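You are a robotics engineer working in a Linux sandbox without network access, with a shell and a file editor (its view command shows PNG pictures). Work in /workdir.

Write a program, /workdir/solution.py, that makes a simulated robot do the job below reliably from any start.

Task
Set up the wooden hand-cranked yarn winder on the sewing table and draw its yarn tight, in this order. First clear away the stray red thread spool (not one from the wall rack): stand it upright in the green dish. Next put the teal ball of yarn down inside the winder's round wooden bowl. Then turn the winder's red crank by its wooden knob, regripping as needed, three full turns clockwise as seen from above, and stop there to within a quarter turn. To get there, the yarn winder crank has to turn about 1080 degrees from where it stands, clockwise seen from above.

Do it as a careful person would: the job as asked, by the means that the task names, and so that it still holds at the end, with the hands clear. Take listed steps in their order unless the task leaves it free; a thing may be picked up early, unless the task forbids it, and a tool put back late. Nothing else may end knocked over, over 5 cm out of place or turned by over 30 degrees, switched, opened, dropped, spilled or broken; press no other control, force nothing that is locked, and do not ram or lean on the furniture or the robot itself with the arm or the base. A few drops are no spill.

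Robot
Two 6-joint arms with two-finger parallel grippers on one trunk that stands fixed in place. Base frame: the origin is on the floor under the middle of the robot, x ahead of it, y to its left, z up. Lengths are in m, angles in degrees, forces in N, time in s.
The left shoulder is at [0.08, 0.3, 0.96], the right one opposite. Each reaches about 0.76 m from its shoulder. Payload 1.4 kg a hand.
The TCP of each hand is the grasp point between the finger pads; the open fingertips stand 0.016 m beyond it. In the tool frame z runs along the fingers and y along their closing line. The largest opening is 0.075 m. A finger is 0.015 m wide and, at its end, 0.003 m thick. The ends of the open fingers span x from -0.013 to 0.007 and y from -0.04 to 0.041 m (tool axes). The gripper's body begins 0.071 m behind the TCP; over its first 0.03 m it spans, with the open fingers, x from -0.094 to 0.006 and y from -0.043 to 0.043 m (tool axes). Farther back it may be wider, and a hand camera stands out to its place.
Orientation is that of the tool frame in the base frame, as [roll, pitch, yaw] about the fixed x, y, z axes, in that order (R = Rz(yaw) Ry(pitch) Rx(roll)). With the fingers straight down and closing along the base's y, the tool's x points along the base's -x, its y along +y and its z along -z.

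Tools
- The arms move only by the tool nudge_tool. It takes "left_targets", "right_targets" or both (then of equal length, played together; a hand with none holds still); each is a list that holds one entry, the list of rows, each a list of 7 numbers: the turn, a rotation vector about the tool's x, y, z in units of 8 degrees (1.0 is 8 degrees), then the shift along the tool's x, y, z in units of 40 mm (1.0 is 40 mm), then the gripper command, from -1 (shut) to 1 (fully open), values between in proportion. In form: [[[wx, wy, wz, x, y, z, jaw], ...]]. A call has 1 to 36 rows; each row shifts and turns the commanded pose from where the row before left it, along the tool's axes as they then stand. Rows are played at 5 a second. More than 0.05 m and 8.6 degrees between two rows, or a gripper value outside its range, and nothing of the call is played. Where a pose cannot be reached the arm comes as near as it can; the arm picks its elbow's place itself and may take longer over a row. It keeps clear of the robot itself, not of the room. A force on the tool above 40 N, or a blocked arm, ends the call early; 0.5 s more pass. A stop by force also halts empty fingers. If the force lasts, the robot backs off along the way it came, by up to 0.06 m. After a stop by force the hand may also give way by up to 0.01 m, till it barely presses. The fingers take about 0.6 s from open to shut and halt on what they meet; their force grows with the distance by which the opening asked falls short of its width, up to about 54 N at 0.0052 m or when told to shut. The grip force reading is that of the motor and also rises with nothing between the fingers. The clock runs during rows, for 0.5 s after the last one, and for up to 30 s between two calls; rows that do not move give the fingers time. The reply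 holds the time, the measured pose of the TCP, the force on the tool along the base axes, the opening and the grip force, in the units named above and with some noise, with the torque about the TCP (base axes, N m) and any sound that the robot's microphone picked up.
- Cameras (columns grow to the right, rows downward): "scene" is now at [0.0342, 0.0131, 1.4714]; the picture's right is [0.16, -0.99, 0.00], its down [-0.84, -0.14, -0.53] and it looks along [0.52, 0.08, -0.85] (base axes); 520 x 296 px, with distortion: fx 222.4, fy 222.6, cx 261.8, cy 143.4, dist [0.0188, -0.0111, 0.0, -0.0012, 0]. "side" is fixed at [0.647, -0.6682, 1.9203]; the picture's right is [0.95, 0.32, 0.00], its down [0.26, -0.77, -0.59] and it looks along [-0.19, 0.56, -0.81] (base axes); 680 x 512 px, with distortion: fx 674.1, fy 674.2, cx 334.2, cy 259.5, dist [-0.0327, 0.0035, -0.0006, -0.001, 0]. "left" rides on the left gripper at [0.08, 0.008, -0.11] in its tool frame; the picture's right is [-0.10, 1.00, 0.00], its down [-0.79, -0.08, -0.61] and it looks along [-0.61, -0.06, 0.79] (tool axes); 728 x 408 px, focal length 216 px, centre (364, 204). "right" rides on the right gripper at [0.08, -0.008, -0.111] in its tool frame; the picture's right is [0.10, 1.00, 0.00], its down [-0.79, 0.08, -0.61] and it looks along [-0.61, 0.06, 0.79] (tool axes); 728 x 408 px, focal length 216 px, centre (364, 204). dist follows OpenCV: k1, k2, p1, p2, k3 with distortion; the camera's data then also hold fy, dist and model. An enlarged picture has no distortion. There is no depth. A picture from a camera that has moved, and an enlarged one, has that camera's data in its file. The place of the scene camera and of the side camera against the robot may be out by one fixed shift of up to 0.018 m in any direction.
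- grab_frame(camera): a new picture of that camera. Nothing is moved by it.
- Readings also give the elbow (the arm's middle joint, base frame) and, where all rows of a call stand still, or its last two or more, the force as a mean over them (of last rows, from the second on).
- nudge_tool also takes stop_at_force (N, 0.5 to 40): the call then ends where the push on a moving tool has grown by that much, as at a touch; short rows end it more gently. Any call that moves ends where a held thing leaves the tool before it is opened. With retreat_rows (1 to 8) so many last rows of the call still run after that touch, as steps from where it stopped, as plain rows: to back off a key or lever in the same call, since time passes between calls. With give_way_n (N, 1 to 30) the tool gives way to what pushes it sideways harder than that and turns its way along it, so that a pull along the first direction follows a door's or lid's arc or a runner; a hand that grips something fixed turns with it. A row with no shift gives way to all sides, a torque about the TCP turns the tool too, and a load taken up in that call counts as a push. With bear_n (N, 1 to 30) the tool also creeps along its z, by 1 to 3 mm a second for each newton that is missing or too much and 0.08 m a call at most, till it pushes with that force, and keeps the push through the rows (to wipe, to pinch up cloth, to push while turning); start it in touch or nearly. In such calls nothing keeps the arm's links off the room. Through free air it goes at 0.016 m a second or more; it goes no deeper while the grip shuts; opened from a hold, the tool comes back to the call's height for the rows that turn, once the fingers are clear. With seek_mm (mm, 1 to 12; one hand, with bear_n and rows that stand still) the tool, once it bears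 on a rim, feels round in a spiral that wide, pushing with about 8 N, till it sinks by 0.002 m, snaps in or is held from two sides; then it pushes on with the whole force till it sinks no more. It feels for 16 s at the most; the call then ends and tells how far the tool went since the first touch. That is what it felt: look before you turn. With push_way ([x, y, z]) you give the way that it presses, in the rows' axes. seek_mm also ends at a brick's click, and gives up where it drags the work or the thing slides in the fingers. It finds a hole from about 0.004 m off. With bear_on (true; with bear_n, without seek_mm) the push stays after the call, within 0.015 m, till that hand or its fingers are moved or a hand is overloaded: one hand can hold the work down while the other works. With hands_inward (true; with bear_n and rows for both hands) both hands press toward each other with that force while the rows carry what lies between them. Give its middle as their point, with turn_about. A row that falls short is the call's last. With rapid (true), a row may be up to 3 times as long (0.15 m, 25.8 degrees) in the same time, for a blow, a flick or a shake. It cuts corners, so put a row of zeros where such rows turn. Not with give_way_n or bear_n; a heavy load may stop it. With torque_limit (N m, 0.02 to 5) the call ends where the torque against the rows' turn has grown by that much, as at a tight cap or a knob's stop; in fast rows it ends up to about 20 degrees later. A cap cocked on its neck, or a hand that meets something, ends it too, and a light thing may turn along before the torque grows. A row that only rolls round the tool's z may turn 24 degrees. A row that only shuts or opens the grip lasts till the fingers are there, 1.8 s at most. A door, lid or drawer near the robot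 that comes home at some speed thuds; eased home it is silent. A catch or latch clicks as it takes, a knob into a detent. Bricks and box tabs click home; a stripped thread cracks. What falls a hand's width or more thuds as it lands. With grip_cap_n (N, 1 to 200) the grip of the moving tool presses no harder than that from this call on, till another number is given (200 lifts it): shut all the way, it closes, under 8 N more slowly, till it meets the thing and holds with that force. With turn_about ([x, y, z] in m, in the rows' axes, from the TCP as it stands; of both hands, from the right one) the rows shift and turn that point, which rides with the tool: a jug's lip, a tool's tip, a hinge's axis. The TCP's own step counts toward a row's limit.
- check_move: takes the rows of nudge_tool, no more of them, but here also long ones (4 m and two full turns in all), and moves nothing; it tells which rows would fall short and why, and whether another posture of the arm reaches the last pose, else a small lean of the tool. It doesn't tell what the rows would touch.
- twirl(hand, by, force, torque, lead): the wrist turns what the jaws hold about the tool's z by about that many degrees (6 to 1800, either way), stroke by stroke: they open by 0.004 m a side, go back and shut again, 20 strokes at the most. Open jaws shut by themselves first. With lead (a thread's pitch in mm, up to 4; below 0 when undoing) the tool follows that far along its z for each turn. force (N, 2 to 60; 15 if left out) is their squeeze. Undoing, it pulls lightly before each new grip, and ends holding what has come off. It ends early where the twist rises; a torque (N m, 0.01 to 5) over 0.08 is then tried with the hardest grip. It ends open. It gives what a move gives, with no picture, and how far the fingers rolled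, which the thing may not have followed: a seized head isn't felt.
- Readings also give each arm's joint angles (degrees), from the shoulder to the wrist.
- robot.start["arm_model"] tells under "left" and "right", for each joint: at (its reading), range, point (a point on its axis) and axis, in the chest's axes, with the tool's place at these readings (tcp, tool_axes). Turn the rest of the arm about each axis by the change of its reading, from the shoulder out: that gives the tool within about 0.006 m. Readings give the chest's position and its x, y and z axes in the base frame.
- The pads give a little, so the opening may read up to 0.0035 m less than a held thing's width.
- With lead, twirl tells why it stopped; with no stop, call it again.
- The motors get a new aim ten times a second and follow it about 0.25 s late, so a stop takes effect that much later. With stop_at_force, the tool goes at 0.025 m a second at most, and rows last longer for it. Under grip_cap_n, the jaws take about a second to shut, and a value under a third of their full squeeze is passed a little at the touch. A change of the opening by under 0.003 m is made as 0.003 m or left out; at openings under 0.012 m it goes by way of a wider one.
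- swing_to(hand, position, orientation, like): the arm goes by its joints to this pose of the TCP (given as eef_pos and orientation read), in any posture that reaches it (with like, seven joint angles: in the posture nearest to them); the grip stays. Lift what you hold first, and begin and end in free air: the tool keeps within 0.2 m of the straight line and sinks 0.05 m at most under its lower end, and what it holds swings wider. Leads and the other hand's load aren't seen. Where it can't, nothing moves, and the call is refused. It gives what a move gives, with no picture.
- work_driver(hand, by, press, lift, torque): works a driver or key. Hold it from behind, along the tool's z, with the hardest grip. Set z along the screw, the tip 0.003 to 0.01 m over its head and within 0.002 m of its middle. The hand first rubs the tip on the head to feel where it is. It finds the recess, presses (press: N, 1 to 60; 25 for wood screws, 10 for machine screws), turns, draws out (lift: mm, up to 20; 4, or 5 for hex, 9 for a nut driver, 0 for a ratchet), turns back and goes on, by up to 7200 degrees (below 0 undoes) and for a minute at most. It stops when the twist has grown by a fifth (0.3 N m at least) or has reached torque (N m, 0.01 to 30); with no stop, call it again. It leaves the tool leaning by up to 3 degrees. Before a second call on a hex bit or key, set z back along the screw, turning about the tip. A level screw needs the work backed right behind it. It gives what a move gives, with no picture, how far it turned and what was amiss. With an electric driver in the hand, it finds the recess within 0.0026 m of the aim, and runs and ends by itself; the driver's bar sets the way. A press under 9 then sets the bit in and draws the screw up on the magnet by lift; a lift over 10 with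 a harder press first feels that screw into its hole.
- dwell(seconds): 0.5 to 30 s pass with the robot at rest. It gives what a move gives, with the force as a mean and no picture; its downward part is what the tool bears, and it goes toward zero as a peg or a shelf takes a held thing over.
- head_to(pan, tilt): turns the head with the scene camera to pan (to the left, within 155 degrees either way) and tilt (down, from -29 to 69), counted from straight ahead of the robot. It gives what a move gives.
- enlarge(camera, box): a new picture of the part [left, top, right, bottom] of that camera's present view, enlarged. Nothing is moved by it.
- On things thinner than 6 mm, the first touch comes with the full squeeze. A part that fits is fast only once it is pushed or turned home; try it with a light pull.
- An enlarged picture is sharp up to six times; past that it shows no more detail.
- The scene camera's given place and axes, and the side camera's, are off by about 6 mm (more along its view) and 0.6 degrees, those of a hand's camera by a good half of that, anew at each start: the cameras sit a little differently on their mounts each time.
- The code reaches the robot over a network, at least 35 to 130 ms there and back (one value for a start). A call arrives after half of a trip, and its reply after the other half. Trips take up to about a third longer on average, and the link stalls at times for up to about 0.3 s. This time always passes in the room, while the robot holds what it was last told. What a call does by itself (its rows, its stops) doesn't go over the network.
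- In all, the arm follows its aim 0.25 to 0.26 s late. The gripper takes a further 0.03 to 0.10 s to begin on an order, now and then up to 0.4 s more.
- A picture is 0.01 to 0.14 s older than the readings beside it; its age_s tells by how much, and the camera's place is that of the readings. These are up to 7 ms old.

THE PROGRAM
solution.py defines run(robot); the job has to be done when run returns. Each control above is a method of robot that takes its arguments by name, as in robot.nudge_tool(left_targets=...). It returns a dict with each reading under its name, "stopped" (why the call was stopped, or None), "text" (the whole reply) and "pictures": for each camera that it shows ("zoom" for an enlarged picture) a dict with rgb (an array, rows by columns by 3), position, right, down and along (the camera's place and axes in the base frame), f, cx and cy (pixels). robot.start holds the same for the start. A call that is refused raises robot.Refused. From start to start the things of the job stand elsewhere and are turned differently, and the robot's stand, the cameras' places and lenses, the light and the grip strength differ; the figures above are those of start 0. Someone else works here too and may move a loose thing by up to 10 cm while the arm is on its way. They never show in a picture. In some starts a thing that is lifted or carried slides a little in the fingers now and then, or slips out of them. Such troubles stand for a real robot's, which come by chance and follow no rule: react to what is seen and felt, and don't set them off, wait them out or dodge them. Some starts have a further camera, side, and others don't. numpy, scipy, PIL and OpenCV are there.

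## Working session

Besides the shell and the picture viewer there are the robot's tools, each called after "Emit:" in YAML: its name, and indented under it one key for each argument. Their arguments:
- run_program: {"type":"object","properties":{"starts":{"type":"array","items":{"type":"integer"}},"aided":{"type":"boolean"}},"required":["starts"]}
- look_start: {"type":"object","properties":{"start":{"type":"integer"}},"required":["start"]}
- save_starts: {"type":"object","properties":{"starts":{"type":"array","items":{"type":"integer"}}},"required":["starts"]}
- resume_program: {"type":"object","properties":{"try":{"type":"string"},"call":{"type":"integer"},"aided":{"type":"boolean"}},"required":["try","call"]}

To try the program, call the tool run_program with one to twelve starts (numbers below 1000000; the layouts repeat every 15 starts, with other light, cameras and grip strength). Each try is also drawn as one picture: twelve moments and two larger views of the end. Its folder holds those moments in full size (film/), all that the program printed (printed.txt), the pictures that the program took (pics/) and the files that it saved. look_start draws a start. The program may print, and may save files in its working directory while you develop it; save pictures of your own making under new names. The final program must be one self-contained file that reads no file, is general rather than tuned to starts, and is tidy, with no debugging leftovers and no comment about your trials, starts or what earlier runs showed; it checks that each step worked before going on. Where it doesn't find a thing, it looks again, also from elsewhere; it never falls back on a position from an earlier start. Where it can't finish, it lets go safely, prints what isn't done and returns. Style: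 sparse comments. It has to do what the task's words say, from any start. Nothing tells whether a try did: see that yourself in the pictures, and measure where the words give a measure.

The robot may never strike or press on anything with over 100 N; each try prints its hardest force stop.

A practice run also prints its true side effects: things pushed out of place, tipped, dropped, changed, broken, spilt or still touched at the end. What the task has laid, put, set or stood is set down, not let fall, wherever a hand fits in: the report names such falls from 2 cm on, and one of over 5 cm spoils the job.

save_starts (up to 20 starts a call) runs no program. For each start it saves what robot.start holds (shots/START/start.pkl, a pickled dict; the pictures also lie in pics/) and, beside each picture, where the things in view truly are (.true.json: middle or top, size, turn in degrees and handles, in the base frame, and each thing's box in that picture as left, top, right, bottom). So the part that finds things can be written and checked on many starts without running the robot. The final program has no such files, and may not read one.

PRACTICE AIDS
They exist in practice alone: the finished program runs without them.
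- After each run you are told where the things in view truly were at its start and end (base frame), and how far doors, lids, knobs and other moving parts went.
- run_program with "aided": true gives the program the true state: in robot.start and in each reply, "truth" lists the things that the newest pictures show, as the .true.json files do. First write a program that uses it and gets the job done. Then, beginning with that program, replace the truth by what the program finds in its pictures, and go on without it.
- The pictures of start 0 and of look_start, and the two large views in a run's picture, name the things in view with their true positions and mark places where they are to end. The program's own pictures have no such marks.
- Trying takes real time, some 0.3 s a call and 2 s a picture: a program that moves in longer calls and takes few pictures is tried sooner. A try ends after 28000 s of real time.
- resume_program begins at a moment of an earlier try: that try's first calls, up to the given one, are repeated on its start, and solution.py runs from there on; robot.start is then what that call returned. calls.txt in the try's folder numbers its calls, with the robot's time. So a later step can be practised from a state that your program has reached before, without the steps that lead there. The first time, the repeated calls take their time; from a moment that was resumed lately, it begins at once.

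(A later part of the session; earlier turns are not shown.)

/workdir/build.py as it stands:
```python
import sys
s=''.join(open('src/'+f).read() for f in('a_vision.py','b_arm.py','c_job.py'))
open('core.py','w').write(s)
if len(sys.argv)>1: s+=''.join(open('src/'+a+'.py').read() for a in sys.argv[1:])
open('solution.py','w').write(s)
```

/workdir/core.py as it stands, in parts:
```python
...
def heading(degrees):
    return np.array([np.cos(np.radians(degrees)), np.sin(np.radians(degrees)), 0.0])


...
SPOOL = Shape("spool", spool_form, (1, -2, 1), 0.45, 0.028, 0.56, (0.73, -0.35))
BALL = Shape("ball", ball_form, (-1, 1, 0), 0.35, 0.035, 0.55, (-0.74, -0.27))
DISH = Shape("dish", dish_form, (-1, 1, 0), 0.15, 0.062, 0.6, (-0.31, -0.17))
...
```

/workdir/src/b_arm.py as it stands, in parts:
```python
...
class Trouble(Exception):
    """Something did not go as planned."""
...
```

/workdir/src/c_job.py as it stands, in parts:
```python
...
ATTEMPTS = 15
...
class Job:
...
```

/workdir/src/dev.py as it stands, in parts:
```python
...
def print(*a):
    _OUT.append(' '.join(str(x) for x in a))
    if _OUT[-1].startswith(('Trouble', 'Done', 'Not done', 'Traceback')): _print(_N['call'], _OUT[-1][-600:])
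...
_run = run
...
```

Emit:
run_program:
  starts: [22,27]
  aided: true

```text
start 22: the program ran to its end; ended at 165 s after 142 calls; force stops 0; side effects: work spool was dropped, not set down; thread spool was let fall 12 cm into its place; picture: runs/014_start22/film.png
truly, at the start (base frame, m): thread spool middle [0.63, -0.01, 0.839], turned 90.0 degrees; button dish middle [0.451, 0.187, 0.795], turned -125.0 degrees; leftover yarn middle [0.459, -0.065, 0.809], turned -141.0 degrees; yarn bowl top [0.63, 0.105, 0.798], turned -90.0 degrees; yarn winder crank middle [0.625, -0.105, 0.82], turned to 90.0 degrees (shut 0.0, open 360.0); label maker print key middle [0.558, 0.316, 0.822], slid to -0.0 (shut 0.0, open 0.002); label maker word key middle [0.558, 0.35, 0.822], slid to -0.0 (shut 0.0, open 0.002); label maker power key middle [0.558, 0.384, 0.822], slid to -0.0 (shut 0.0, open 0.002); label maker middle [0.61, 0.35, 0.8], turned -90.0 degrees; tape cover middle [0.653, 0.35, 0.822], turned to -0.0 degrees (shut 0.0, open 100.0); winder spindle middle [0.612, 0.525, 0.823], turned to 0.0 degrees (shut 0.0, open 360.0); bobbin winder start key middle [0.575, 0.584, 0.822], slid to -0.0 (shut 0.0, open 0.002); bobbin winder middle [0.6, 0.57, 0.806], turned -90.0 degrees; yarn winder platter middle [0.63, -0.015, 0.813], turned to 270.0 degrees (shut 0.0, open 360.0); notions drawer middle [0.442, 0.03, 0.633], slid to 0.0 (shut 0.0, open 0.368); thread spool middle [0.737, 0.492, 0.803], turned -64.0 degrees
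truly, at the end (base frame, m): thread spool middle [0.45, 0.176, 0.807], turned -53.0 degrees; button dish middle [0.449, 0.186, 0.795], turned -126.0 degrees; leftover yarn middle [0.623, 0.111, 0.828], turned -38.0 degrees; yarn bowl top [0.63, 0.105, 0.798], turned -90.0 degrees; yarn winder crank middle [0.625, -0.105, 0.82], turned to 90.0 degrees (shut 0.0, open 360.0); label maker power key middle [0.558, 0.384, 0.822], slid to -0.0 (shut 0.0, open 0.002); label maker word key middle [0.558, 0.35, 0.822], slid to -0.0 (shut 0.0, open 0.002); bobbin winder start key middle [0.575, 0.584, 0.822], slid to -0.0 (shut 0.0, open 0.002); label maker print key middle [0.558, 0.316, 0.822], slid to -0.0 (shut 0.0, open 0.002); winder spindle middle [0.612, 0.525, 0.823], turned to 0.0 degrees (shut 0.0, open 360.0); bobbin winder middle [0.6, 0.57, 0.806], turned -90.0 degrees; empty bobbin middle [0.54, 0.68, 0.786], turned 90.0 degrees; label maker middle [0.61, 0.35, 0.8], turned -90.0 degrees; empty bobbin middle [0.546, 0.715, 0.786], turned 90.0 degrees; tape cover middle [0.653, 0.35, 0.822], turned to -0.0 degrees (shut 0.0, open 100.0); empty bobbin middle [0.552, 0.75, 0.786], turned 90.0 degrees
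truly, parts that move: yarn winder crank turns from 0 (shut) to 360 (open) degrees: 90 at the start, 90 to 90 on the way, 90 at the end; label maker print key slides from 0 (shut) to 2 (open) mm: -0 at the start, -0 to -0 on the way, -0 at the end; label maker word key slides from 0 (shut) to 2 (open) mm: -0 at the start, -0 to -0 on the way, -0 at the end; label maker power key slides from 0 (shut) to 2 (open) mm: -0 at the start, -0 to -0 on the way, -0 at the end; tape cover turns from 0 (shut) to 100 (open) degrees: -0 at the start, -0 to -0 on the way, -0 at the end; winder spindle turns from 0 (shut) to 360 (open) degrees: 0 at the start, 0 to 0 on the way, 0 at the end; bobbin winder start key slides from 0 (shut) to 2 (open) mm: -0 at the start, -0 to -0 on the way, -0 at the end; yarn winder platter turns from 0 (shut) to 360 (open) degrees: 270 at the start, 270 to 270 on the way, 270 at the end
32 Trouble: DROPPED at 0.81
98 Trouble: DROPPED at 0.36
142 Done.

start 27: the program ran to its end; ended at 172 s after 144 calls; force stops 0; side effects: work spool was dropped, not set down; thread spool was let fall 10 cm into its place; picture: runs/014_start27/film.png
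truly, at the start (base frame, m): thread spool middle [0.68, 0.04, 0.839], turned 90.0 degrees; button dish middle [0.388, 0.137, 0.795], turned -95.0 degrees; leftover yarn middle [0.433, 0.016, 0.809], turned 173.0 degrees; yarn bowl top [0.68, 0.155, 0.798], turned -90.0 degrees; yarn winder crank middle [0.675, -0.055, 0.82], turned to 90.0 degrees (shut 0.0, open 360.0); label maker print key middle [0.608, 0.366, 0.822], slid to -0.0 (shut 0.0, open 0.002); label maker word key middle [0.608, 0.4, 0.822], slid to -0.0 (shut 0.0, open 0.002); label maker power key middle [0.608, 0.434, 0.822], slid to -0.0 (shut 0.0, open 0.002); label maker middle [0.66, 0.4, 0.8], turned -90.0 degrees; tape cover middle [0.703, 0.4, 0.822], turned to -0.0 degrees (shut 0.0, open 100.0); notions drawer middle [0.492, 0.08, 0.633], slid to 0.0 (shut 0.0, open 0.368); winder spindle middle [0.662, 0.575, 0.823], turned to 0.0 degrees (shut 0.0, open 360.0); yarn winder platter middle [0.68, 0.035, 0.813], turned to 270.0 degrees (shut 0.0, open 360.0); bobbin winder start key middle [0.625, 0.634, 0.822], slid to -0.0 (shut 0.0, open 0.002); bobbin winder middle [0.65, 0.62, 0.806], turned -90.0 degrees
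truly, at the end (base frame, m): thread spool middle [0.391, 0.133, 0.807], turned -151.0 degrees; button dish middle [0.389, 0.136, 0.795], turned -90.0 degrees; leftover yarn middle [0.687, 0.155, 0.828], turned 87.0 degrees; yarn bowl top [0.68, 0.155, 0.798], turned -90.0 degrees; yarn winder crank middle [0.675, -0.055, 0.82], turned to 90.2 degrees (shut 0.0, open 360.0); label maker power key middle [0.608, 0.434, 0.822], slid to -0.0 (shut 0.0, open 0.002); label maker word key middle [0.608, 0.4, 0.822], slid to -0.0 (shut 0.0, open 0.002); label maker print key middle [0.608, 0.366, 0.822], slid to -0.0 (shut 0.0, open 0.002); bobbin winder start key middle [0.625, 0.634, 0.822], slid to -0.0 (shut 0.0, open 0.002); winder spindle middle [0.662, 0.575, 0.823], turned to 0.0 degrees (shut 0.0, open 360.0); label maker middle [0.66, 0.4, 0.8], turned -90.0 degrees; bobbin winder middle [0.65, 0.62, 0.806], turned -90.0 degrees; empty bobbin middle [0.59, 0.73, 0.786], turned 90.0 degrees; tape cover middle [0.703, 0.4, 0.822], turned to -0.0 degrees (shut 0.0, open 100.0); empty bobbin middle [0.596, 0.765, 0.786], turned 90.0 degrees
truly, parts that move: yarn winder crank turns from 0 (shut) to 360 (open) degrees: 90 at the start, 90 to 90.2 on the way, 90.2 at the end; label maker print key slides from 0 (shut) to 2 (open) mm: -0 at the start, -0 to -0 on the way, -0 at the end; label maker word key slides from 0 (shut) to 2 (open) mm: -0 at the start, -0 to -0 on the way, -0 at the end; label maker power key slides from 0 (shut) to 2 (open) mm: -0 at the start, -0 to -0 on the way, -0 at the end; tape cover turns from 0 (shut) to 100 (open) degrees: -0 at the start, -0 to -0 on the way, -0 at the end; notions drawer slides from 0 (shut) to 368 (open) mm: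 0 at the start, 0 to 0 on the way, 0 at the end; winder spindle turns from 0 (shut) to 360 (open) degrees: 0 at the start, 0 to 0 on the way, 0 at the end; yarn winder platter turns from 0 (shut) to 360 (open) degrees: 270 at the start, 270 to 270.5 on the way, 270.5 at the end
30 Trouble: DROPPED at 0.88
95 Trouble: DROPPED at 0.87
144 Done.
```

```bash
cd /workdir && python3 build.py dev && cat t_sum.py
```

```text
import sys,glob,pickle,numpy as np,re
np.set_printoptions(precision=0,suppress=True,linewidth=220)
for run in sorted(sum((glob.glob('runs/'+a) for a in sys.argv[1:]),[]),key=lambda r:(r[:8],int(r.split('start')[1]))):
    L=pickle.load(open(run+'/log.pkl','rb'));o={}
    for l in L:
        if not l['keep']: o.setdefault(l['shape'],[]).append(l)
    s=run[5:]+' '
    for k in('fingers','spool','dish','ball','bowl','crank'): s+=f"{k[:2]}:"+','.join(f"{l['support']*100:.0f}" for l in o.get(k,[]))+' '
    kn=[l['support'] for l in o.get('knob',[])]
    if kn: s+=f"kn:{min(kn):.2f}/{np.median(kn):.2f}/{len(kn)}"
    print(s)
    for k in('spool','ball'):
        print('     held',k,[np.round((l['centre']-l['guess'])*1000).astype(int).tolist()+[round(np.degrees(np.arccos(min(1,l['axis']@l['gaxis']))))] for l in o.get(k,[]) if l['lean'] in(0,4)])
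    h={}
    for l in L:
        if l['keep']: h.setdefault((l['shape'],l['pic']),[]).append(l['support'])
    print('     head',' '.join(f"{k[0][:2]}{max(v)*100:.0f}" for k,v in h.items()))
```

Emit:
run_program:
  starts: [20,27,14,19]
  aided: true

```text
start 20: the program ran to its end; ended at 277 s after 193 calls; force stops 0; side effects: none; picture: runs/015_start20/film.png
truly, at the start (base frame, m): thread spool middle [0.63, -0.06, 0.839], turned 90.0 degrees; button dish middle [0.379, 0.124, 0.795], turned -5.0 degrees; leftover yarn middle [0.375, -0.105, 0.809], turned 25.0 degrees; yarn bowl top [0.63, 0.055, 0.798], turned -90.0 degrees; yarn winder crank middle [0.625, -0.155, 0.82], turned to 90.0 degrees (shut 0.0, open 360.0); label maker word key middle [0.558, 0.3, 0.822], slid to -0.0 (shut 0.0, open 0.002); label maker print key middle [0.558, 0.266, 0.822], slid to -0.0 (shut 0.0, open 0.002); label maker power key middle [0.558, 0.334, 0.822], slid to -0.0 (shut 0.0, open 0.002); label maker middle [0.61, 0.3, 0.8], turned -90.0 degrees; tape cover middle [0.653, 0.3, 0.822], turned to -0.0 degrees (shut 0.0, open 100.0); winder spindle middle [0.612, 0.475, 0.823], turned to 0.0 degrees (shut 0.0, open 360.0); bobbin winder start key middle [0.575, 0.534, 0.822], slid to -0.0 (shut 0.0, open 0.002); bobbin winder middle [0.6, 0.52, 0.806], turned -90.0 degrees; yarn winder platter middle [0.63, -0.065, 0.813], turned to 270.0 degrees (shut 0.0, open 360.0); empty bobbin middle [0.54, 0.63, 0.786], turned 90.0 degrees; notions drawer middle [0.442, -0.02, 0.633], slid to 0.0 (shut 0.0, open 0.368)
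truly, at the end (base frame, m): thread spool middle [0.381, 0.128, 0.807], turned 121.0 degrees; button dish middle [0.379, 0.124, 0.795], turned -5.0 degrees; leftover yarn middle [0.631, 0.054, 0.827], turned 53.0 degrees; yarn bowl top [0.63, 0.055, 0.798], turned -90.0 degrees; yarn winder crank middle [0.625, -0.155, 0.82], turned to 1174.2 degrees (shut 0.0, open 360.0); bobbin winder start key middle [0.575, 0.534, 0.822], slid to -0.0 (shut 0.0, open 0.002); label maker power key middle [0.558, 0.334, 0.822], slid to -0.0 (shut 0.0, open 0.002); empty bobbin middle [0.54, 0.63, 0.786], turned 90.0 degrees; winder spindle middle [0.612, 0.475, 0.823], turned to 0.0 degrees (shut 0.0, open 360.0); label maker word key middle [0.558, 0.3, 0.822], slid to -0.0 (shut 0.0, open 0.002); bobbin winder middle [0.6, 0.52, 0.806], turned -90.0 degrees; empty bobbin middle [0.546, 0.665, 0.786], turned 90.0 degrees; label maker print key middle [0.558, 0.266, 0.822], slid to -0.0 (shut 0.0, open 0.002); empty bobbin middle [0.552, 0.7, 0.786], turned 90.0 degrees; label maker middle [0.61, 0.3, 0.8], turned -90.0 degrees; sewing machine stitch dial middle [0.637, 0.7, 0.98], turned to 0.0 degrees (shut 0.0, open 160.0)
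truly, parts that move: yarn winder crank turns from 0 (shut) to 360 (open) degrees: 90 at the start, 89.9 to 1174.2 on the way, 1174.2 at the end; label maker word key slides from 0 (shut) to 2 (open) mm: -0 at the start, -0 to -0 on the way, -0 at the end; label maker print key slides from 0 (shut) to 2 (open) mm: -0 at the start, -0 to -0 on the way, -0 at the end; label maker power key slides from 0 (shut) to 2 (open) mm: -0 at the start, -0 to -0 on the way, -0 at the end; tape cover turns from 0 (shut) to 100 (open) degrees: -0 at the start, -0 to -0 on the way, -0 at the end; winder spindle turns from 0 (shut) to 360 (open) degrees: 0 at the start, 0 to 0 on the way, 0 at the end; bobbin winder start key slides from 0 (shut) to 2 (open) mm: -0 at the start, -0 to -0 on the way, -0 at the end; yarn winder platter turns from 0 (shut) to 360 (open) degrees: 270 at the start, 269.8 to 3522.7 on the way, 3522.7 at the end
193 Done.

start 27: the program ran to its end; ended at 324 s after 234 calls; force stops 0; side effects: none; picture: runs/015_start27/film.png
truly, at the start (base frame, m): thread spool middle [0.68, 0.04, 0.839], turned 90.0 degrees; button dish middle [0.388, 0.137, 0.795], turned -95.0 degrees; leftover yarn middle [0.433, 0.016, 0.809], turned 173.0 degrees; yarn bowl top [0.68, 0.155, 0.798], turned -90.0 degrees; yarn winder crank middle [0.675, -0.055, 0.82], turned to 90.0 degrees (shut 0.0, open 360.0); label maker print key middle [0.608, 0.366, 0.822], slid to -0.0 (shut 0.0, open 0.002); label maker word key middle [0.608, 0.4, 0.822], slid to -0.0 (shut 0.0, open 0.002); label maker power key middle [0.608, 0.434, 0.822], slid to -0.0 (shut 0.0, open 0.002); label maker middle [0.66, 0.4, 0.8], turned -90.0 degrees; tape cover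 middle [0.703, 0.4, 0.822], turned to -0.0 degrees (shut 0.0, open 100.0); notions drawer middle [0.492, 0.08, 0.633], slid to 0.0 (shut 0.0, open 0.368); winder spindle middle [0.662, 0.575, 0.823], turned to 0.0 degrees (shut 0.0, open 360.0); yarn winder platter middle [0.68, 0.035, 0.813], turned to 270.0 degrees (shut 0.0, open 360.0); bobbin winder start key middle [0.625, 0.634, 0.822], slid to -0.0 (shut 0.0, open 0.002); bobbin winder middle [0.65, 0.62, 0.806], turned -90.0 degrees
truly, at the end (base frame, m): thread spool middle [0.39, 0.138, 0.807], turned 73.0 degrees; button dish middle [0.388, 0.137, 0.795], turned -95.0 degrees; leftover yarn middle [0.682, 0.156, 0.827], turned -177.0 degrees; yarn bowl top [0.68, 0.155, 0.798], turned -90.0 degrees; yarn winder crank middle [0.675, -0.055, 0.82], turned to 1166.2 degrees (shut 0.0, open 360.0); label maker power key middle [0.608, 0.434, 0.822], slid to -0.0 (shut 0.0, open 0.002); label maker word key middle [0.608, 0.4, 0.822], slid to -0.0 (shut 0.0, open 0.002); label maker print key middle [0.608, 0.366, 0.822], slid to -0.0 (shut 0.0, open 0.002); bobbin winder start key middle [0.625, 0.634, 0.822], slid to -0.0 (shut 0.0, open 0.002); winder spindle middle [0.662, 0.575, 0.823], turned to 0.0 degrees (shut 0.0, open 360.0); label maker middle [0.66, 0.4, 0.8], turned -90.0 degrees; bobbin winder middle [0.65, 0.62, 0.806], turned -90.0 degrees; empty bobbin middle [0.59, 0.73, 0.786], turned 90.0 degrees; tape cover middle [0.703, 0.4, 0.822], turned to -0.0 degrees (shut 0.0, open 100.0); empty bobbin middle [0.596, 0.765, 0.786], turned 90.0 degrees
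truly, parts that move: yarn winder crank turns from 0 (shut) to 360 (open) degrees: 90 at the start, 90 to 1166.2 on the way, 1166.2 at the end; label maker print key slides from 0 (shut) to 2 (open) mm: -0 at the start, -0 to -0 on the way, -0 at the end; label maker word key slides from 0 (shut) to 2 (open) mm: -0 at the start, -0 to -0 on the way, -0 at the end; label maker power key slides from 0 (shut) to 2 (open) mm: -0 at the start, -0 to -0 on the way, -0 at the end; tape cover turns from 0 (shut) to 100 (open) degrees: -0 at the start, -0 to -0 on the way, -0 at the end; notions drawer slides from 0 (shut) to 368 (open) mm: 0 at the start, 0 to 0 on the way, 0 at the end; winder spindle turns from 0 (shut) to 360 (open) degrees: 0 at the start, 0 to 0 on the way, 0 at the end; yarn winder platter turns from 0 (shut) to 360 (open) degrees: 270 at the start, 270 to 3498.6 on the way, 3498.6 at the end
234 Done.

start 14: the program ran to its end; ended at 286 s after 202 calls; force stops 0; side effects: none; picture: runs/015_start14/film.png
truly, at the start (base frame, m): thread spool middle [0.68, -0.06, 0.839], turned 90.0 degrees; button dish middle [0.335, 0.152, 0.795], turned -122.0 degrees; leftover yarn middle [0.473, 0.109, 0.809], turned -88.0 degrees; yarn bowl top [0.68, 0.055, 0.798], turned -90.0 degrees; yarn winder crank middle [0.675, -0.155, 0.82], turned to 90.0 degrees (shut 0.0, open 360.0); label maker word key middle [0.608, 0.3, 0.822], slid to -0.0 (shut 0.0, open 0.002); label maker print key middle [0.608, 0.266, 0.822], slid to -0.0 (shut 0.0, open 0.002); label maker power key middle [0.608, 0.334, 0.822], slid to -0.0 (shut 0.0, open 0.002); label maker middle [0.66, 0.3, 0.8], turned -90.0 degrees; tape cover middle [0.703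, 0.3, 0.822], turned to -0.0 degrees (shut 0.0, open 100.0); winder spindle middle [0.662, 0.475, 0.823], turned to 0.0 degrees (shut 0.0, open 360.0); bobbin winder start key middle [0.625, 0.534, 0.822], slid to -0.0 (shut 0.0, open 0.002); bobbin winder middle [0.65, 0.52, 0.806], turned -90.0 degrees; yarn winder platter middle [0.68, -0.065, 0.813], turned to 270.0 degrees (shut 0.0, open 360.0); notions drawer middle [0.492, -0.02, 0.633], slid to 0.0 (shut 0.0, open 0.368); empty bobbin middle [0.59, 0.63, 0.786], turned 90.0 degrees
truly, at the end (base frame, m): thread spool middle [0.338, 0.156, 0.807], turned 130.0 degrees; button dish middle [0.335, 0.152, 0.795], turned -122.0 degrees; leftover yarn middle [0.689, 0.05, 0.827], turned -43.0 degrees; yarn bowl top [0.68, 0.055, 0.798], turned -90.0 degrees; yarn winder crank middle [0.675, -0.154, 0.82], turned to 1180.6 degrees (shut 0.0, open 360.0); bobbin winder start key middle [0.625, 0.534, 0.822], slid to -0.0 (shut 0.0, open 0.002); label maker power key middle [0.608, 0.334, 0.822], slid to -0.0 (shut 0.0, open 0.002); empty bobbin middle [0.59, 0.63, 0.786], turned 90.0 degrees; label maker word key middle [0.608, 0.3, 0.822], slid to -0.0 (shut 0.0, open 0.002); winder spindle middle [0.662, 0.475, 0.823], turned to 0.0 degrees (shut 0.0, open 360.0); bobbin winder middle [0.65, 0.52, 0.806], turned -90.0 degrees; empty bobbin middle [0.596, 0.665, 0.786], turned 90.0 degrees; label maker print key middle [0.608, 0.266, 0.822], slid to -0.0 (shut 0.0, open 0.002); empty bobbin middle [0.602, 0.7, 0.786], turned 90.0 degrees; label maker middle [0.66, 0.3, 0.8], turned -90.0 degrees; sewing machine stitch dial middle [0.687, 0.7, 0.98], turned to 0.0 degrees (shut 0.0, open 160.0)
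truly, parts that move: yarn winder crank turns from 0 (shut) to 360 (open) degrees: 90 at the start, 89.3 to 1180.6 on the way, 1180.6 at the end; label maker word key slides from 0 (shut) to 2 (open) mm: -0 at the start, -0 to -0 on the way, -0 at the end; label maker print key slides from 0 (shut) to 2 (open) mm: -0 at the start, -0 to -0 on the way, -0 at the end; label maker power key slides from 0 (shut) to 2 (open) mm: -0 at the start, -0 to -0 on the way, -0 at the end; tape cover turns from 0 (shut) to 100 (open) degrees: -0 at the start, -0 to -0 on the way, -0 at the end; winder spindle turns from 0 (shut) to 360 (open) degrees: 0 at the start, 0 to 0 on the way, 0 at the end; bobbin winder start key slides from 0 (shut) to 2 (open) mm: -0 at the start, -0 to -0 on the way, -0 at the end; yarn winder platter turns from 0 (shut) to 360 (open) degrees: 270 at the start, 267.8 to 3541.7 on the way, 3541.7 at the end
202 Done.

start 19: the program ran to its end; ended at 268 s after 173 calls; force stops 0; side effects: none; picture: runs/015_start19/film.png
truly, at the start (base frame, m): thread spool middle [0.63, -0.01, 0.839], turned 90.0 degrees; button dish middle [0.288, 0.231, 0.795], turned 13.0 degrees; leftover yarn middle [0.41, 0.085, 0.809], turned -82.0 degrees; yarn bowl top [0.63, 0.105, 0.798], turned -90.0 degrees; yarn winder crank middle [0.625, -0.105, 0.82], turned to 90.0 degrees (shut 0.0, open 360.0); label maker print key middle [0.558, 0.316, 0.822], slid to -0.0 (shut 0.0, open 0.002); label maker word key middle [0.558, 0.35, 0.822], slid to -0.0 (shut 0.0, open 0.002); label maker power key middle [0.558, 0.384, 0.822], slid to -0.0 (shut 0.0, open 0.002); label maker middle [0.61, 0.35, 0.8], turned -90.0 degrees; tape cover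 middle [0.653, 0.35, 0.822], turned to -0.0 degrees (shut 0.0, open 100.0); winder spindle middle [0.612, 0.525, 0.823], turned to 0.0 degrees (shut 0.0, open 360.0); bobbin winder start key middle [0.575, 0.584, 0.822], slid to -0.0 (shut 0.0, open 0.002); bobbin winder middle [0.6, 0.57, 0.806], turned -90.0 degrees; notions drawer middle [0.442, 0.03, 0.633], slid to 0.0 (shut 0.0, open 0.368); yarn winder platter middle [0.63, -0.015, 0.813], turned to 270.0 degrees (shut 0.0, open 360.0); thread spool middle [0.737, 0.492, 0.803], turned -64.0 degrees
truly, at the end (base frame, m): thread spool middle [0.289, 0.233, 0.807], turned 133.0 degrees; button dish middle [0.288, 0.231, 0.795], turned 13.0 degrees; leftover yarn middle [0.629, 0.105, 0.827], turned -84.0 degrees; yarn bowl top [0.63, 0.105, 0.798], turned -90.0 degrees; yarn winder crank middle [0.625, -0.105, 0.82], turned to 1167.8 degrees (shut 0.0, open 360.0); label maker power key middle [0.558, 0.384, 0.822], slid to -0.0 (shut 0.0, open 0.002); label maker word key middle [0.558, 0.35, 0.822], slid to -0.0 (shut 0.0, open 0.002); bobbin winder start key middle [0.575, 0.584, 0.822], slid to -0.0 (shut 0.0, open 0.002); label maker print key middle [0.558, 0.316, 0.822], slid to -0.0 (shut 0.0, open 0.002); winder spindle middle [0.612, 0.525, 0.823], turned to 0.0 degrees (shut 0.0, open 360.0); bobbin winder middle [0.6, 0.57, 0.806], turned -90.0 degrees; empty bobbin middle [0.54, 0.68, 0.786], turned 90.0 degrees; label maker middle [0.61, 0.35, 0.8], turned -90.0 degrees; empty bobbin middle [0.546, 0.715, 0.786], turned 90.0 degrees; tape cover middle [0.653, 0.35, 0.822], turned to -0.0 degrees (shut 0.0, open 100.0); empty bobbin middle [0.552, 0.75, 0.786], turned 90.0 degrees
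truly, parts that move: yarn winder crank turns from 0 (shut) to 360 (open) degrees: 90 at the start, 90 to 1167.8 on the way, 1167.8 at the end; label maker print key slides from 0 (shut) to 2 (open) mm: -0 at the start, -0 to -0 on the way, -0 at the end; label maker word key slides from 0 (shut) to 2 (open) mm: -0 at the start, -0 to -0 on the way, -0 at the end; label maker power key slides from 0 (shut) to 2 (open) mm: -0 at the start, -0 to -0 on the way, -0 at the end; tape cover turns from 0 (shut) to 100 (open) degrees: -0 at the start, -0 to -0 on the way, -0 at the end; winder spindle turns from 0 (shut) to 360 (open) degrees: 0 at the start, 0 to 0 on the way, 0 at the end; bobbin winder start key slides from 0 (shut) to 2 (open) mm: -0 at the start, -0 to -0 on the way, -0 at the end; notions drawer slides from 0 (shut) to 368 (open) mm: 0 at the start, 0 to 0 on the way, 0 at the end
173 Done.
```

```bash
cd /workdir && python3 t_sum.py '015_*'; sed -n '/PLAN/,$p' runs/015_start14/out.txt | awk '/PLAN/{c++} c==2' | head -48 | cut -c1-200
```

```text
015_start14 fi:64,63 sp:97,99,100,100,100,95,92 di:100,94,84 ba:92,91,88,92,97,94,95 bo:71,74,59 cr:92 kn:0.70/0.78/17
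     held spool [[-1, 0, 1, 1], [0, -1, 0, 0], [-1, 1, -3, 2]]
     held ball [[1, 0, 0, 0], [0, 0, 1, 0], [0, 0, 0, 0]]
     head cr100 bo86 di100 ba100 sp33 sp74 cr100 di100 ba100 sp86 cr100 di100 ba100 sp84 cr100 di100 ba100 sp88
015_start19 fi:64,62 sp:99,100,100,100,100,100,100 di:89,91,88 ba:100,100,100,86,92,94,95 bo:86,84,44 cr:92 kn:0.62/0.73/15
     held spool [[0, -1, 0, 3], [0, 0, 0, 0], [0, 0, 0, 0]]
     held ball [[-3, 2, 0, 0], [-1, 0, 0, 0], [1, -1, 0, 0]]
     head cr100 bo88 di100 ba100 sp88 cr100 di100 ba100 sp88 cr98 di100 ba80 sp83 cr100 di100 ba83 sp80
015_start20 fi:65,60 sp:99,100,99,100,99,100,100 di:88,91,81 ba:92,86,86,88,97,86,95 bo:77,86,63 cr:91 kn:0.56/0.67/15
     held spool [[-1, -1, 0, 2], [0, 0, 0, 1], [0, 0, 0, 0]]
     held ball [[-1, 0, 0, 0], [2, 1, 0, 0], [-3, 0, 0, 0]]
     head cr100 bo88 di100 ba80 sp27 sp92 cr100 di100 ba80 sp90 cr100 di100 ba86 sp90 cr98 di100 ba84 sp90
015_start27 fi:63,54 sp:99,99,100,97,95,97,95 di:100,75,72 ba:100,100,98,97,100,91,98 bo:76,78,56 cr:91 kn:0.69/0.75/24
     held spool [[1, -1, 3, 5], [1, -1, 0, 1], [0, 0, 0, 1]]
     held ball [[-3, 4, 0, 0], [-1, 0, 0, 0], [1, 0, 0, 0]]
     head cr100 bo83 di100 ba84 sp91 cr100 di100 ba84 sp88 cr100 di100 ba92 sp85 cr100 di100 ba89 sp90
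PLAN left Pose(point=array([0.4765, 0.0947, 0.8135]), azimuth=np.float64(-56.22687514050582), tilt=40)
50 t=54.4 l n=18 at=[0.4395 0.1543 0.9024] off=[2.3 0.8 4.6] az=-56 ti=40 rot=0.9 gap=0.0749 F=[0.1, 0.2, 1.9] 
  fit#25 fingers s=0.63 c=[0.4373 0.1537 0.9012] d=[-2.2 -0.6 -1.2] ax=[0. 0. 1.] 
  fit#26 ball s=0.92 c=[0.4712 0.104  0.8084] d=[-5.3  9.3 -0.1] ax=[-0.01  0.    1.  ] [([0.473, 0.109, 0.809], 0)]
53 t=56.3 l n=5 at=[0.4516 0.1327 0.8568] off=[3.1 0.6 5.9] az=-56 ti=40 rot=0.7 gap=0.0749 F=[-2.3, 1.3, 2.1] 
  fit#27 ball s=0.91 c=[0.4719 0.1063 0.8085] d=[0.7 2.3 0.1] ax=[-0. -0.  1.] [([0.473, 0.109, 0.809], 0)]
55 t=57.6 l n=3 at=[0.4557 0.1236 0.8308] off=[-2.2  1.8  0.4] az=-56 ti=40 rot=0.4 gap=0.0749 F=[-1.9, 0.8, 0.2] 
56 t=58.3 l n=1 at=[0.463  0.1208 0.8386] off=[-0.2  0.2  2.7] az=-56 ti=40 rot=0.6 gap=0.0749 F=[-5.3, 1.6, 0.3] 
57 t=59.1 l n=1 at=[0.4632 0.1212 0.8386] off=[ 2.1 -1.   5. ] az=-56 ti=40 rot=0.7 gap=0.0749 F=[0.1, 1.4, 1.6] 
  fit#28 ball s=0.88 c=[0.4727 0.1074 0.8086] d=[0.7 1.1 0.1] ax=[-0.  0.  1.] [([0.473, 0.109, 0.809], 0)]
59 t=60.3 l n=3 at=[0.4678 0.1106 0.8099] off=[-2.8  2.2  1.3] az=-56 ti=40 rot=0.3 gap=0.0749 F=[-4.3, 2.1, 1.4] 
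60 t=61.1 l n=1 at=[0.4766 0.1064 0.8156] off=[1.2 1.2 3.3] az=-56 ti=40 rot=0.6 gap=0.0749 F=[-2.9, 1.4, 1.0] 
61 t=61.8 l n=1 at=[0.4752 0.1061 0.8142] off=[ 3.7 -0.1  3.8] az=-56 ti=40 rot=0.6 gap=0.0749 F=[1.4, 0.2, 2.9] 
  fit#29 ball s=0.92 c=[0.473  0.1076 0.8087] d=[0.4 0.2 0.1] ax=[ 0. -0.  1.] [([0.473, 0.109, 0.809], 0)]
63 t=62.7 l n=1 at=[0.4703 0.1076 0.81  ] off=[ 1.  -0.1  0.1] az=-56 ti=40 rot=0.2 gap=0.0749 F=[1.8, 0.4, -0.5] 
64 t=63.5 l n=1 at=[0.4691 0.1093 0.8091] off=[-2.9  1.5 -4.5] az=-56 ti=40 rot=0.6 gap=0.0749 F=[0.6, -0.6, -2.9] 
65 t=64.2 l n=1 at=[0.4748 0.1065 0.8159] off=[-1.1  0.4 -2.3] az=-56 ti=40 rot=0.2 gap=0.0749 F=[-3.2, 0.9, -0.6] 
66 t=66.2 l n=4 at=[0.4757 0.1064 0.817 ] off=[-0.2  0.3 -1.2] az=-56 ti=40 rot=0.2 gap=0.0566 F=[3.6, -0.1, 0.6] 
67 t=67.5 l n=4 at=[0.4761 0.1078 0.8166] off=[ 0.2  1.7 -1.6] az=-56 ti=40 rot=0.2 gap=0.0491 F=[-1.6, 1.2, -0.3] 
68 t=68.9 l n=4 at=[0.4715 0.1079 0.8523] off=[ -4.4   1.8 -10.9] az=-56 ti=40 rot=1.6 gap=0.0476 F=[-0.2, 0.8, -4.7] 
  fit#30 ball s=0.97 c=[0.4709 0.1088 0.845 ] d=[ 1.4 -0.3 -0.1] ax=[ 0.03 -0.01  1.  ] [([0.471, 0.108, 0.843], 2)]
70 t=72.1 l n=12 at=[0.6662 0.0512 0.898 ] off=[-1.9  4.4  1.5] az=-23 ti=55 rot=0.3 gap=0.0476 F=[-11.5, 5.2, -0.2] 
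  fit#31 bowl s=0.71 c=[0.6827 0.0525 0.7968] d=[-3.9 13.4 -1.2] ax=[0.   0.02 1.  ] [([0.68, 0.055, 0.798], None)]
  fit#32 ball s=0.94 c=[0.6669 0.0508 0.8913] d=[-0.3 -0.2  0.6] ax=[-0.24  0.1   0.97] [([0.666, 0.05, 0.891], 16)]
73 t=73.5 l n=3 at=[0.6795 0.0512 0.8638] off=[-5.4  0.7 -2.2] az=-23 ti=55 rot=1.2 gap=0.0476 F=[-9.0, 2.6, 0.2] 
74 t=74.3 l n=1 at=[0.6862 0.0548 0.8723] off=[-2.2  0.5  2.6] az=-23 ti=55 rot=0.4 gap=0.0476 F=[-8.8, 2.7, -0.6] 
75 t=75.0 l n=1 at=[0.6834 0.0555 0.8637] off=[-1.9  1.1 -1.2] az=-23 ti=55 rot=0.7 gap=0.0476 F=[2.8, -1.0, 0.3] 
  fit#33 bowl s=0.74 c=[0.6843 0.0557 0.798 ] d=[1.6 3.2 1.2] ax=[0.01 0.03 1.  ] [([0.68, 0.055, 0.798], None)]
  fit#34 ball s=0.95 c=[0.6838 0.0553 0.8565] d=[-0.2  0.3 -0.5] ax=[-0.23  0.1   0.97] [([0.682, 0.051, 0.856], 15)]
78 t=76.3 l n=2 at=[0.6849 0.0552 0.8492] off=[-1.8 -1.1  5.9] az=-23 ti=55 rot=0.4 gap=0.0476 F=[-8.0, 2.6, 1.3] 
79 t=77.2 l n=1 at=[0.6854 0.0565 0.8439] off=[-1.2 -1.9  7.7] az=-23 ti=55 rot=0.2 gap=0.0476 F=[5.4, -2.0, 0.9] 
  fit#35 bowl s=0.59 c=[0.687  0.0522 0.7903] d=[ 2.7 -3.5 -7.8] ax=[ 0.11 -0.    0.99] [([0.68, 0.055, 0.798], None)]
81 t=78.1 l n=1 at=[0.6853 0.057  0.8384] off=[-1.3 -1.4  6.2] az=-23 ti=55 rot=0.3 gap=0.0476 F=[-0.9, -0.5, 1.4] 
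82 t=78.8 l n=1 at=[0.6865 0.0567 0.8372] off=[-0.1 -1.7  9. ] az=-23 ti=55 rot=0.3 gap=0.0476 F=[-1.1, 0.0, 1.5] 
83 t=80.8 l n=4 at=[0.6862 0.0555 0.8377] off=[-0.4 -2.9  9.5] az=-23 ti=55 rot=0.3 gap=0.0749 F=[-1.3, 0.0, -0.1] 
84 t=83.0 l n=8 at=[0.6213 0.084  0.8683] off=[-1.  -1.2 -8.7] az=-23 ti=55 rot=0.9 gap=0.0749 F=[8.8, -3.9, -2.5] 
85 t=88.3 l n=24 at=[0.3143 0.4791 0.9583] off=[ 4.4 -0.7 -1.6] az=0 ti=10 rot=0.5 gap=0.0749 F=[2.7, 1.3, 0.7] 
  fit#37 crank s=1.00 c=[ 0.6878 -0.1757  0.82  ] d=[ 0.2 -0.4  0. ] ax=[-0.  0.  1.] [([0.675, -0.155, 0.82], 90.0)]
  crank 176
  fit#38 dish s=1.00 c=[0.3349 0.1381 0.784 ] d=[ 0. -0.  0.] ax=[-0. -0.  1.] [([0.335, 0.152, 0.795], 0)]
  fit#39 ball s=1.00 c=[0.6972 0.0346 0.8265] d=[10.2 -4.5  0. ] ax=[-0.  0.  1.] [([0.689, 0.05, 0.827], 0)]
  fit#40 spool s=0.84 c=[0.339  0.1431 0.807 ] d=[ 0.  -0.3  0. ] ax=[0. 0. 1.] [([0.338, 0.156, 0.807], 0)]
91 t=93.8 r n=21 at=[ 0.594 -0.252  0.948] off=[-0.1 -1.8  3. ] az=54 ti=60 rot=0.6 gap=0.0749 F=[-1.2, -0.4, 0.3] 
  fit#41 crank s=0.92 c=[ 0.6777 -0.1486  0.8084] d=[-10.2  27.1 -11.6] ax=[0.05 0.   1.  ] [([0.675, -0.155, 0.82], 90.0)]
93 t=96.4 r n=9 at=[ 0.6254 -0.1788  0.8805] off=[ 0.1 -0.5  4.9] az=57 ti=60 rot=0.3 gap=0.0519 F=[2.2, -0.2, 0.2] 
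  fit#42 knob s=0.88 c=[ 0.6474 -0.1485  0.846 ] d=[ 0.6 -2.7 -2.1] ax=[ 0.   -0.06  1.  ] 
95 t=97.9 r n=4 at=[ 0.6457 -0.1487  0.8549] off=[-1.7 -0.2  3.9] az=56 ti=60 rot=0.4 gap=0.0519 F=[-10.6, -1.4, 1.3] 
  fit#43 knob s=0.94 c=[ 0.6494 -0.149   0.8479] d=[ 2.1 -0.5  2. ] ax=[ 0.02 -0.03  1.  ] 
```

```bash
cd /workdir && sed -n '/^10[0-9] /,$p' runs/015_start27/out.txt | sed -n 1,75p | cut -c1-170
```

```text
100 t=114.7 r n=8 at=[ 0.6926 -0.0133  0.8594] off=[-1.3  0.9  3. ] az=43 ti=68 rot=0.2 gap=0.0517 F=[-14.7, -4.0, 2.2] 
  fit#44 knob s=0.80 c=[ 0.6922 -0.0133  0.8517] d=[-1.7  1.   0.3] ax=[ 0.06 -0.07  1.  ] 
  crank 83
102 t=117.2 r n=4 at=[ 0.6933 -0.0134  0.861 ] off=[-0.6  0.8  4.6] az=43 ti=68 rot=0.3 gap=0.0218 F=[-4.3, -1.3, 1.6] 
103 t=119.2 r n=7 at=[ 0.7172 -0.0283  0.8619] off=[-2.5 -0.4  0.9] az=3 ti=68 rot=1.0 gap=0.0216 F=[-14.7, -8.5, 0.3] 
  crank 45
104 t=120.5 r n=4 at=[ 0.7168 -0.0279  0.8624] off=[ 0.8  0.2 -0.1] az=3 ti=68 rot=0.3 gap=0.0517 F=[4.3, 1.9, -0.1] 
105 t=122.8 r n=8 at=[ 0.7178 -0.0262  0.8664] off=[1.5 1.3 9.7] az=46 ti=68 rot=1.0 gap=0.0517 F=[-14.6, -4.0, 2.5] 
  fit#45 knob s=0.72 c=[ 0.7125 -0.0262  0.8506] d=[-3.8  1.3 -1.1] ax=[ 0.05 -0.09  0.99] 
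107 t=123.9 r n=2 at=[ 0.7109 -0.0273  0.8474] off=[-0.1  0.2  1.5] az=46 ti=68 rot=0.4 gap=0.0517 F=[4.9, 1.9, 0.3] 
108 t=124.7 r n=1 at=[ 0.7099 -0.0279  0.8464] off=[-2.7 -1.5 -7.7] az=46 ti=68 rot=0.9 gap=0.0517 F=[-3.2, -1.6, -1.6] 
  crank 50
109 t=127.1 r n=4 at=[ 0.7116 -0.0273  0.8502] off=[-1.  -0.9 -3.9] az=46 ti=68 rot=0.6 gap=0.0228 F=[-0.3, -0.2, 0.5] 
110 t=129.4 r n=9 at=[ 0.7213 -0.0569  0.8508] off=[-4.1  0.2  0.6] az=-4 ti=68 rot=1.8 gap=0.0219 F=[-14.8, -5.8, 2.0] 
  crank 0
111 t=131.2 r n=5 at=[ 0.7223 -0.0566  0.8503] off=[ 0.6  0.2 -1.4] az=-4 ti=68 rot=0.6 gap=0.052 F=[4.9, 2.2, 0.1] 
112 t=133.5 r n=8 at=[ 0.7237 -0.0548  0.8669] off=[ 1.   2.1 11.3] az=39 ti=64 rot=1.1 gap=0.052 F=[7.6, 3.2, 0.4] 
  fit#46 knob s=0.74 c=[ 0.7218 -0.0548  0.8518] d=[-0.9  2.   1.2] ax=[ 0.03 -0.08  1.  ] 
114 t=134.4 r n=1 at=[ 0.7218 -0.0547  0.8559] off=[ 1.   2.2 10.5] az=39 ti=64 rot=0.8 gap=0.052 F=[-0.2, 0.3, 1.6] 
  crank 3
115 t=136.8 r n=4 at=[ 0.7226 -0.0558  0.8554] off=[ 1.8  1.1 10. ] az=39 ti=64 rot=0.9 gap=0.0223 F=[-0.4, 0.1, 0.5] 
116 t=138.8 r n=7 at=[ 0.7132 -0.0771  0.8571] off=[-1.7  2.1  1.7] az=-1 ti=64 rot=0.6 gap=0.0219 F=[-11.3, -4.5, 0.4] 
  crank -35
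117 t=140.1 r n=4 at=[ 0.7117 -0.0796  0.854 ] off=[ 0.4 -0.4 -3.2] az=-1 ti=64 rot=0.6 gap=0.0519 F=[7.6, 2.7, 0.1] 
118 t=142.3 r n=8 at=[ 0.7125 -0.0748  0.8624] off=[-0.7  1.   5.6] az=43 ti=64 rot=0.5 gap=0.0519 F=[-13.9, -2.8, 1.0] 
  fit#47 knob s=0.69 c=[ 0.7116 -0.0759  0.8511] d=[-1.6 -0.1 -0.6] ax=[ 0.04 -0.07  1.  ] 
120 t=143.2 r n=1 at=[ 0.7129 -0.0755  0.8601] off=[0.7 1.4 9.6] az=43 ti=64 rot=0.7 gap=0.0519 F=[-2.1, 0.4, 1.6] 
121 t=144.0 r n=1 at=[ 0.7113 -0.0757  0.8553] off=[0.4 1.6 8.8] az=43 ti=64 rot=0.6 gap=0.0519 F=[0.2, 1.0, 1.3] 
  crank -37
122 t=146.4 r n=4 at=[ 0.7123 -0.0766  0.8549] off=[1.4 0.7 8.4] az=43 ti=64 rot=0.6 gap=0.0223 F=[-2.9, -0.6, 1.0] 
123 t=148.7 r n=9 at=[ 0.688  -0.0894  0.8571] off=[-0.1 -0.1  2.2] az=-7 ti=64 rot=0.6 gap=0.0218 F=[-10.5, -7.0, 1.4] 
  crank -87
124 t=150.5 r n=5 at=[ 0.686  -0.0912  0.8541] off=[ 1.5 -2.3 -2.6] az=-7 ti=64 rot=0.3 gap=0.0517 F=[-2.8, -2.0, -0.2] 
125 t=153.3 r n=11 at=[ 0.6874 -0.0874  0.8604] off=[-0.6  0.9  4.3] az=55 ti=60 rot=0.3 gap=0.0517 F=[-15.3, -2.3, 0.1] 
  fit#48 knob s=0.82 c=[ 0.6833 -0.0885  0.8513] d=[-4.8 -0.2  0.2] ax=[ 0.07 -0.06  1.  ] 
127 t=154.2 r n=1 at=[ 0.6824 -0.0895  0.8484] off=[-1.5 -0.  -3.7] az=55 ti=60 rot=0.7 gap=0.0517 F=[5.6, 1.9, 0.6] 
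128 t=155.0 r n=1 at=[ 0.6821 -0.0893  0.8504] off=[-2.6 -0.8 -9.6] az=55 ti=60 rot=1.1 gap=0.0517 F=[-4.8, -1.0, -0.5] 
  crank -96
129 t=157.4 r n=4 at=[ 0.6831 -0.0897  0.8542] off=[-1.6 -1.2 -5.8] az=55 ti=60 rot=1.2 gap=0.0223 F=[4.6, 1.3, -0.7] 
130 t=160.3 r n=12 at=[ 0.6497 -0.0672  0.8566] off=[-5.  -2.3  2.4] az=-15 ti=60 rot=1.0 gap=0.0219 F=[-15.8, -8.2, 1.7] 
  crank -164
131 t=161.7 r n=4 at=[ 0.6527 -0.0644  0.8603] off=[ 1.4 -0.4  4.1] az=-15 ti=60 rot=0.5 gap=0.0519 F=[-2.7, -2.9, 1.6] 
132 t=164.9 r n=13 at=[ 0.65   -0.0663  0.8584] off=[-0.9  0.7  2.1] az=53 ti=56 rot=0.3 gap=0.0519 F=[-2.2, 0.7, -1.1] 
  fit#49 knob s=0.82 c=[ 0.6468 -0.0653  0.8514] d=[-4.   1.7  0.1] ax=[ 0.07 -0.05  1.  ] 
  crank -168
134 t=167.4 r n=4 at=[ 0.6491 -0.065   0.8592] off=[-1.8  2.   2.9] az=53 ti=56 rot=0.3 gap=0.0218 F=[-3.8, -0.8, 0.7] 
135 t=170.1 r n=11 at=[ 0.657  -0.0303  0.8618] off=[-3.9 -1.8  2.6] az=-7 ti=56 rot=0.9 gap=0.0216 F=[-11.7, -7.3, 0.0] 
  crank -222
136 t=171.6 r n=4 at=[ 0.6589 -0.0301  0.8622] off=[ 1.3 -2.   0.8] az=-7 ti=56 rot=0.2 gap=0.0517 F=[10.6, 6.7, -0.3] 
137 t=174.4 r n=11 at=[ 0.6577 -0.027   0.866 ] off=[2.2 1.5 9.6] az=50 ti=64 rot=1.1 gap=0.0517 F=[0.3, 0.7, -0.1] 
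  fit#50 knob s=0.75 c=[ 0.6516 -0.0285  0.8514] d=[-3.9  0.   0. ] ax=[ 0.05 -0.08  1.  ] 
139 t=175.3 r n=1 at=[ 0.6517 -0.0291  0.8539] off=[2.4 1.  7.1] az=50 ti=64 rot=0.6 gap=0.0517 F=[-3.2, -0.3, 2.2] 
  crank -219
140 t=177.9 r n=4 at=[ 0.6525 -0.0303  0.8534] off=[ 3.2 -0.2  6.6] az=50 ti=64 rot=0.7 gap=0.0226 F=[-3.3, -1.2, 1.1] 
141 t=180.4 r n=9 at=[ 0.6819 -0.0134  0.8554] off=[-3.2  0.3  2. ] az=-0 ti=64 rot=1.0 gap=0.0219 F=[-16.5, -9.4, 2.4] 
  crank -265
142 t=181.8 r n=4 at=[ 0.683  -0.0136  0.8561] off=[1.5 0.1 0.9] az=-0 ti=64 rot=0.7 gap=0.052 F=[3.2, 2.6, -0.4] 
143 t=183.8 r n=7 at=[ 0.6826 -0.0096  0.855 ] off=[-0.   1.9 -1.4] az=39 ti=64 rot=0.5 gap=0.052 F=[-8.0, -2.5, 0.4] 
  fit#51 knob s=0.83 c=[ 0.6818 -0.0134  0.8516] d=[-0.8 -1.9  0.2] ax=[ 0.02 -0.1   1.  ] 
145 t=184.7 r n=1 at=[ 0.6825 -0.0123  0.8544] off=[ 0.7  3.  -3.6] az=39 ti=64 rot=0.6 gap=0.052 F=[4.9, 2.7, -0.6] 
  crank -264
146 t=187.0 r n=4 at=[ 0.6825 -0.0134  0.8533] off=[ 0.7  1.9 -4.7] az=39 ti=64 rot=0.5 gap=0.0221 F=[1.2, 0.3, 0.9] 
147 t=188.8 r n=6 at=[ 0.7023 -0.0172  0.8539] off=[-2.5 -0.   0.6] az=9 ti=64 rot=1.1 gap=0.0219 F=[-14.1, -6.4, 1.5] 
  crank -291
148 t=190.3 r n=4 at=[ 0.7034 -0.0162  0.8543] off=[ 2.1  1.6 -0.8] az=9 ti=64 rot=0.6 gap=0.0519 F=[3.2, 1.6, 0.3] 
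149 t=192.3 r n=7 at=[ 0.7036 -0.0158  0.8644] off=[1.9 1.  7.8] az=43 ti=68 rot=0.5 gap=0.0519 F=[-7.6, -2.3, 1.5] 
  fit#52 knob s=0.71 c=[ 0.6995 -0.0158  0.8519] d=[-2.2  1.   0.3] ax=[ 0.05 -0.09  1.  ] 
151 t=193.2 r n=1 at=[ 0.6993 -0.0157  0.8554] off=[1.7 1.1 6.3] az=43 ti=68 rot=0.2 gap=0.0519 F=[9.8, 3.6, 0.0] 
  crank -287
152 t=195.6 r n=4 at=[ 0.6989 -0.0165  0.8529] off=[1.3 0.3 3.8] az=43 ti=68 rot=0.3 gap=0.0224 F=[-2.6, -0.5, 0.4] 
153 t=197.6 r n=7 at=[ 0.7191 -0.0337  0.8539] off=[-2.9  0.2  1. ] az=3 ti=68 rot=1.6 gap=0.0219 F=[-5.8, -2.7, 1.8] 
  crank -325
154 t=199.3 r n=5 at=[ 0.7203 -0.0337  0.8561] off=[2.  0.4 1.7] az=3 ti=68 rot=0.7 gap=0.0519 F=[2.2, 0.5, 1.3] 
155 t=201.3 r n=7 at=[ 0.7216 -0.0317  0.8687] off=[ 1.6  1.8 11.8] az=41 ti=68 rot=1.2 gap=0.0519 F=[-5.5, -0.9, 1.8] 
  fit#53 knob s=0.69 c=[ 0.7179 -0.0325  0.8516] d=[-2.1  1.1 -0.3] ax=[ 0.05 -0.09  1.  ] 
```

```bash
cd /workdir && cat > src/dev_fake.py <<'E'

CRANK_TURN = 0.0
_pick = Job.pick
_ONCE = [1]
def _fake_pick(s, arm, grasp, shape):
    global ATTEMPTS
    _pick(s, arm, grasp, shape)
    if shape is SPOOL and _ONCE.pop() if _ONCE else False:
        d = s.scene[DISH]; s.scene.things[DISH] = d._replace(centre=d.centre + _SHIFT)
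        print('Trouble: FAKED dish shift', _SHIFT)
    if shape is BALL and _MODE == 1:
        def fail(*a): raise Trouble('FAKED')
        s.deliver = fail; s.put_aside = fail
Job.pick = _fake_pick
def _main(robot):
    global _SHIFT, _MODE, ATTEMPTS
    y = robot.start['pictures']['scene']['rgb'].sum()
    rng = np.random.default_rng(int(y)); _SHIFT = rng.uniform(.05, .1) * heading(rng.uniform(60, 300)); _MODE = int(y) % 2
    if _MODE: ATTEMPTS = 4
    _run(robot)
E
python3 build.py dev dev_fake
```

```text
(no output)
```

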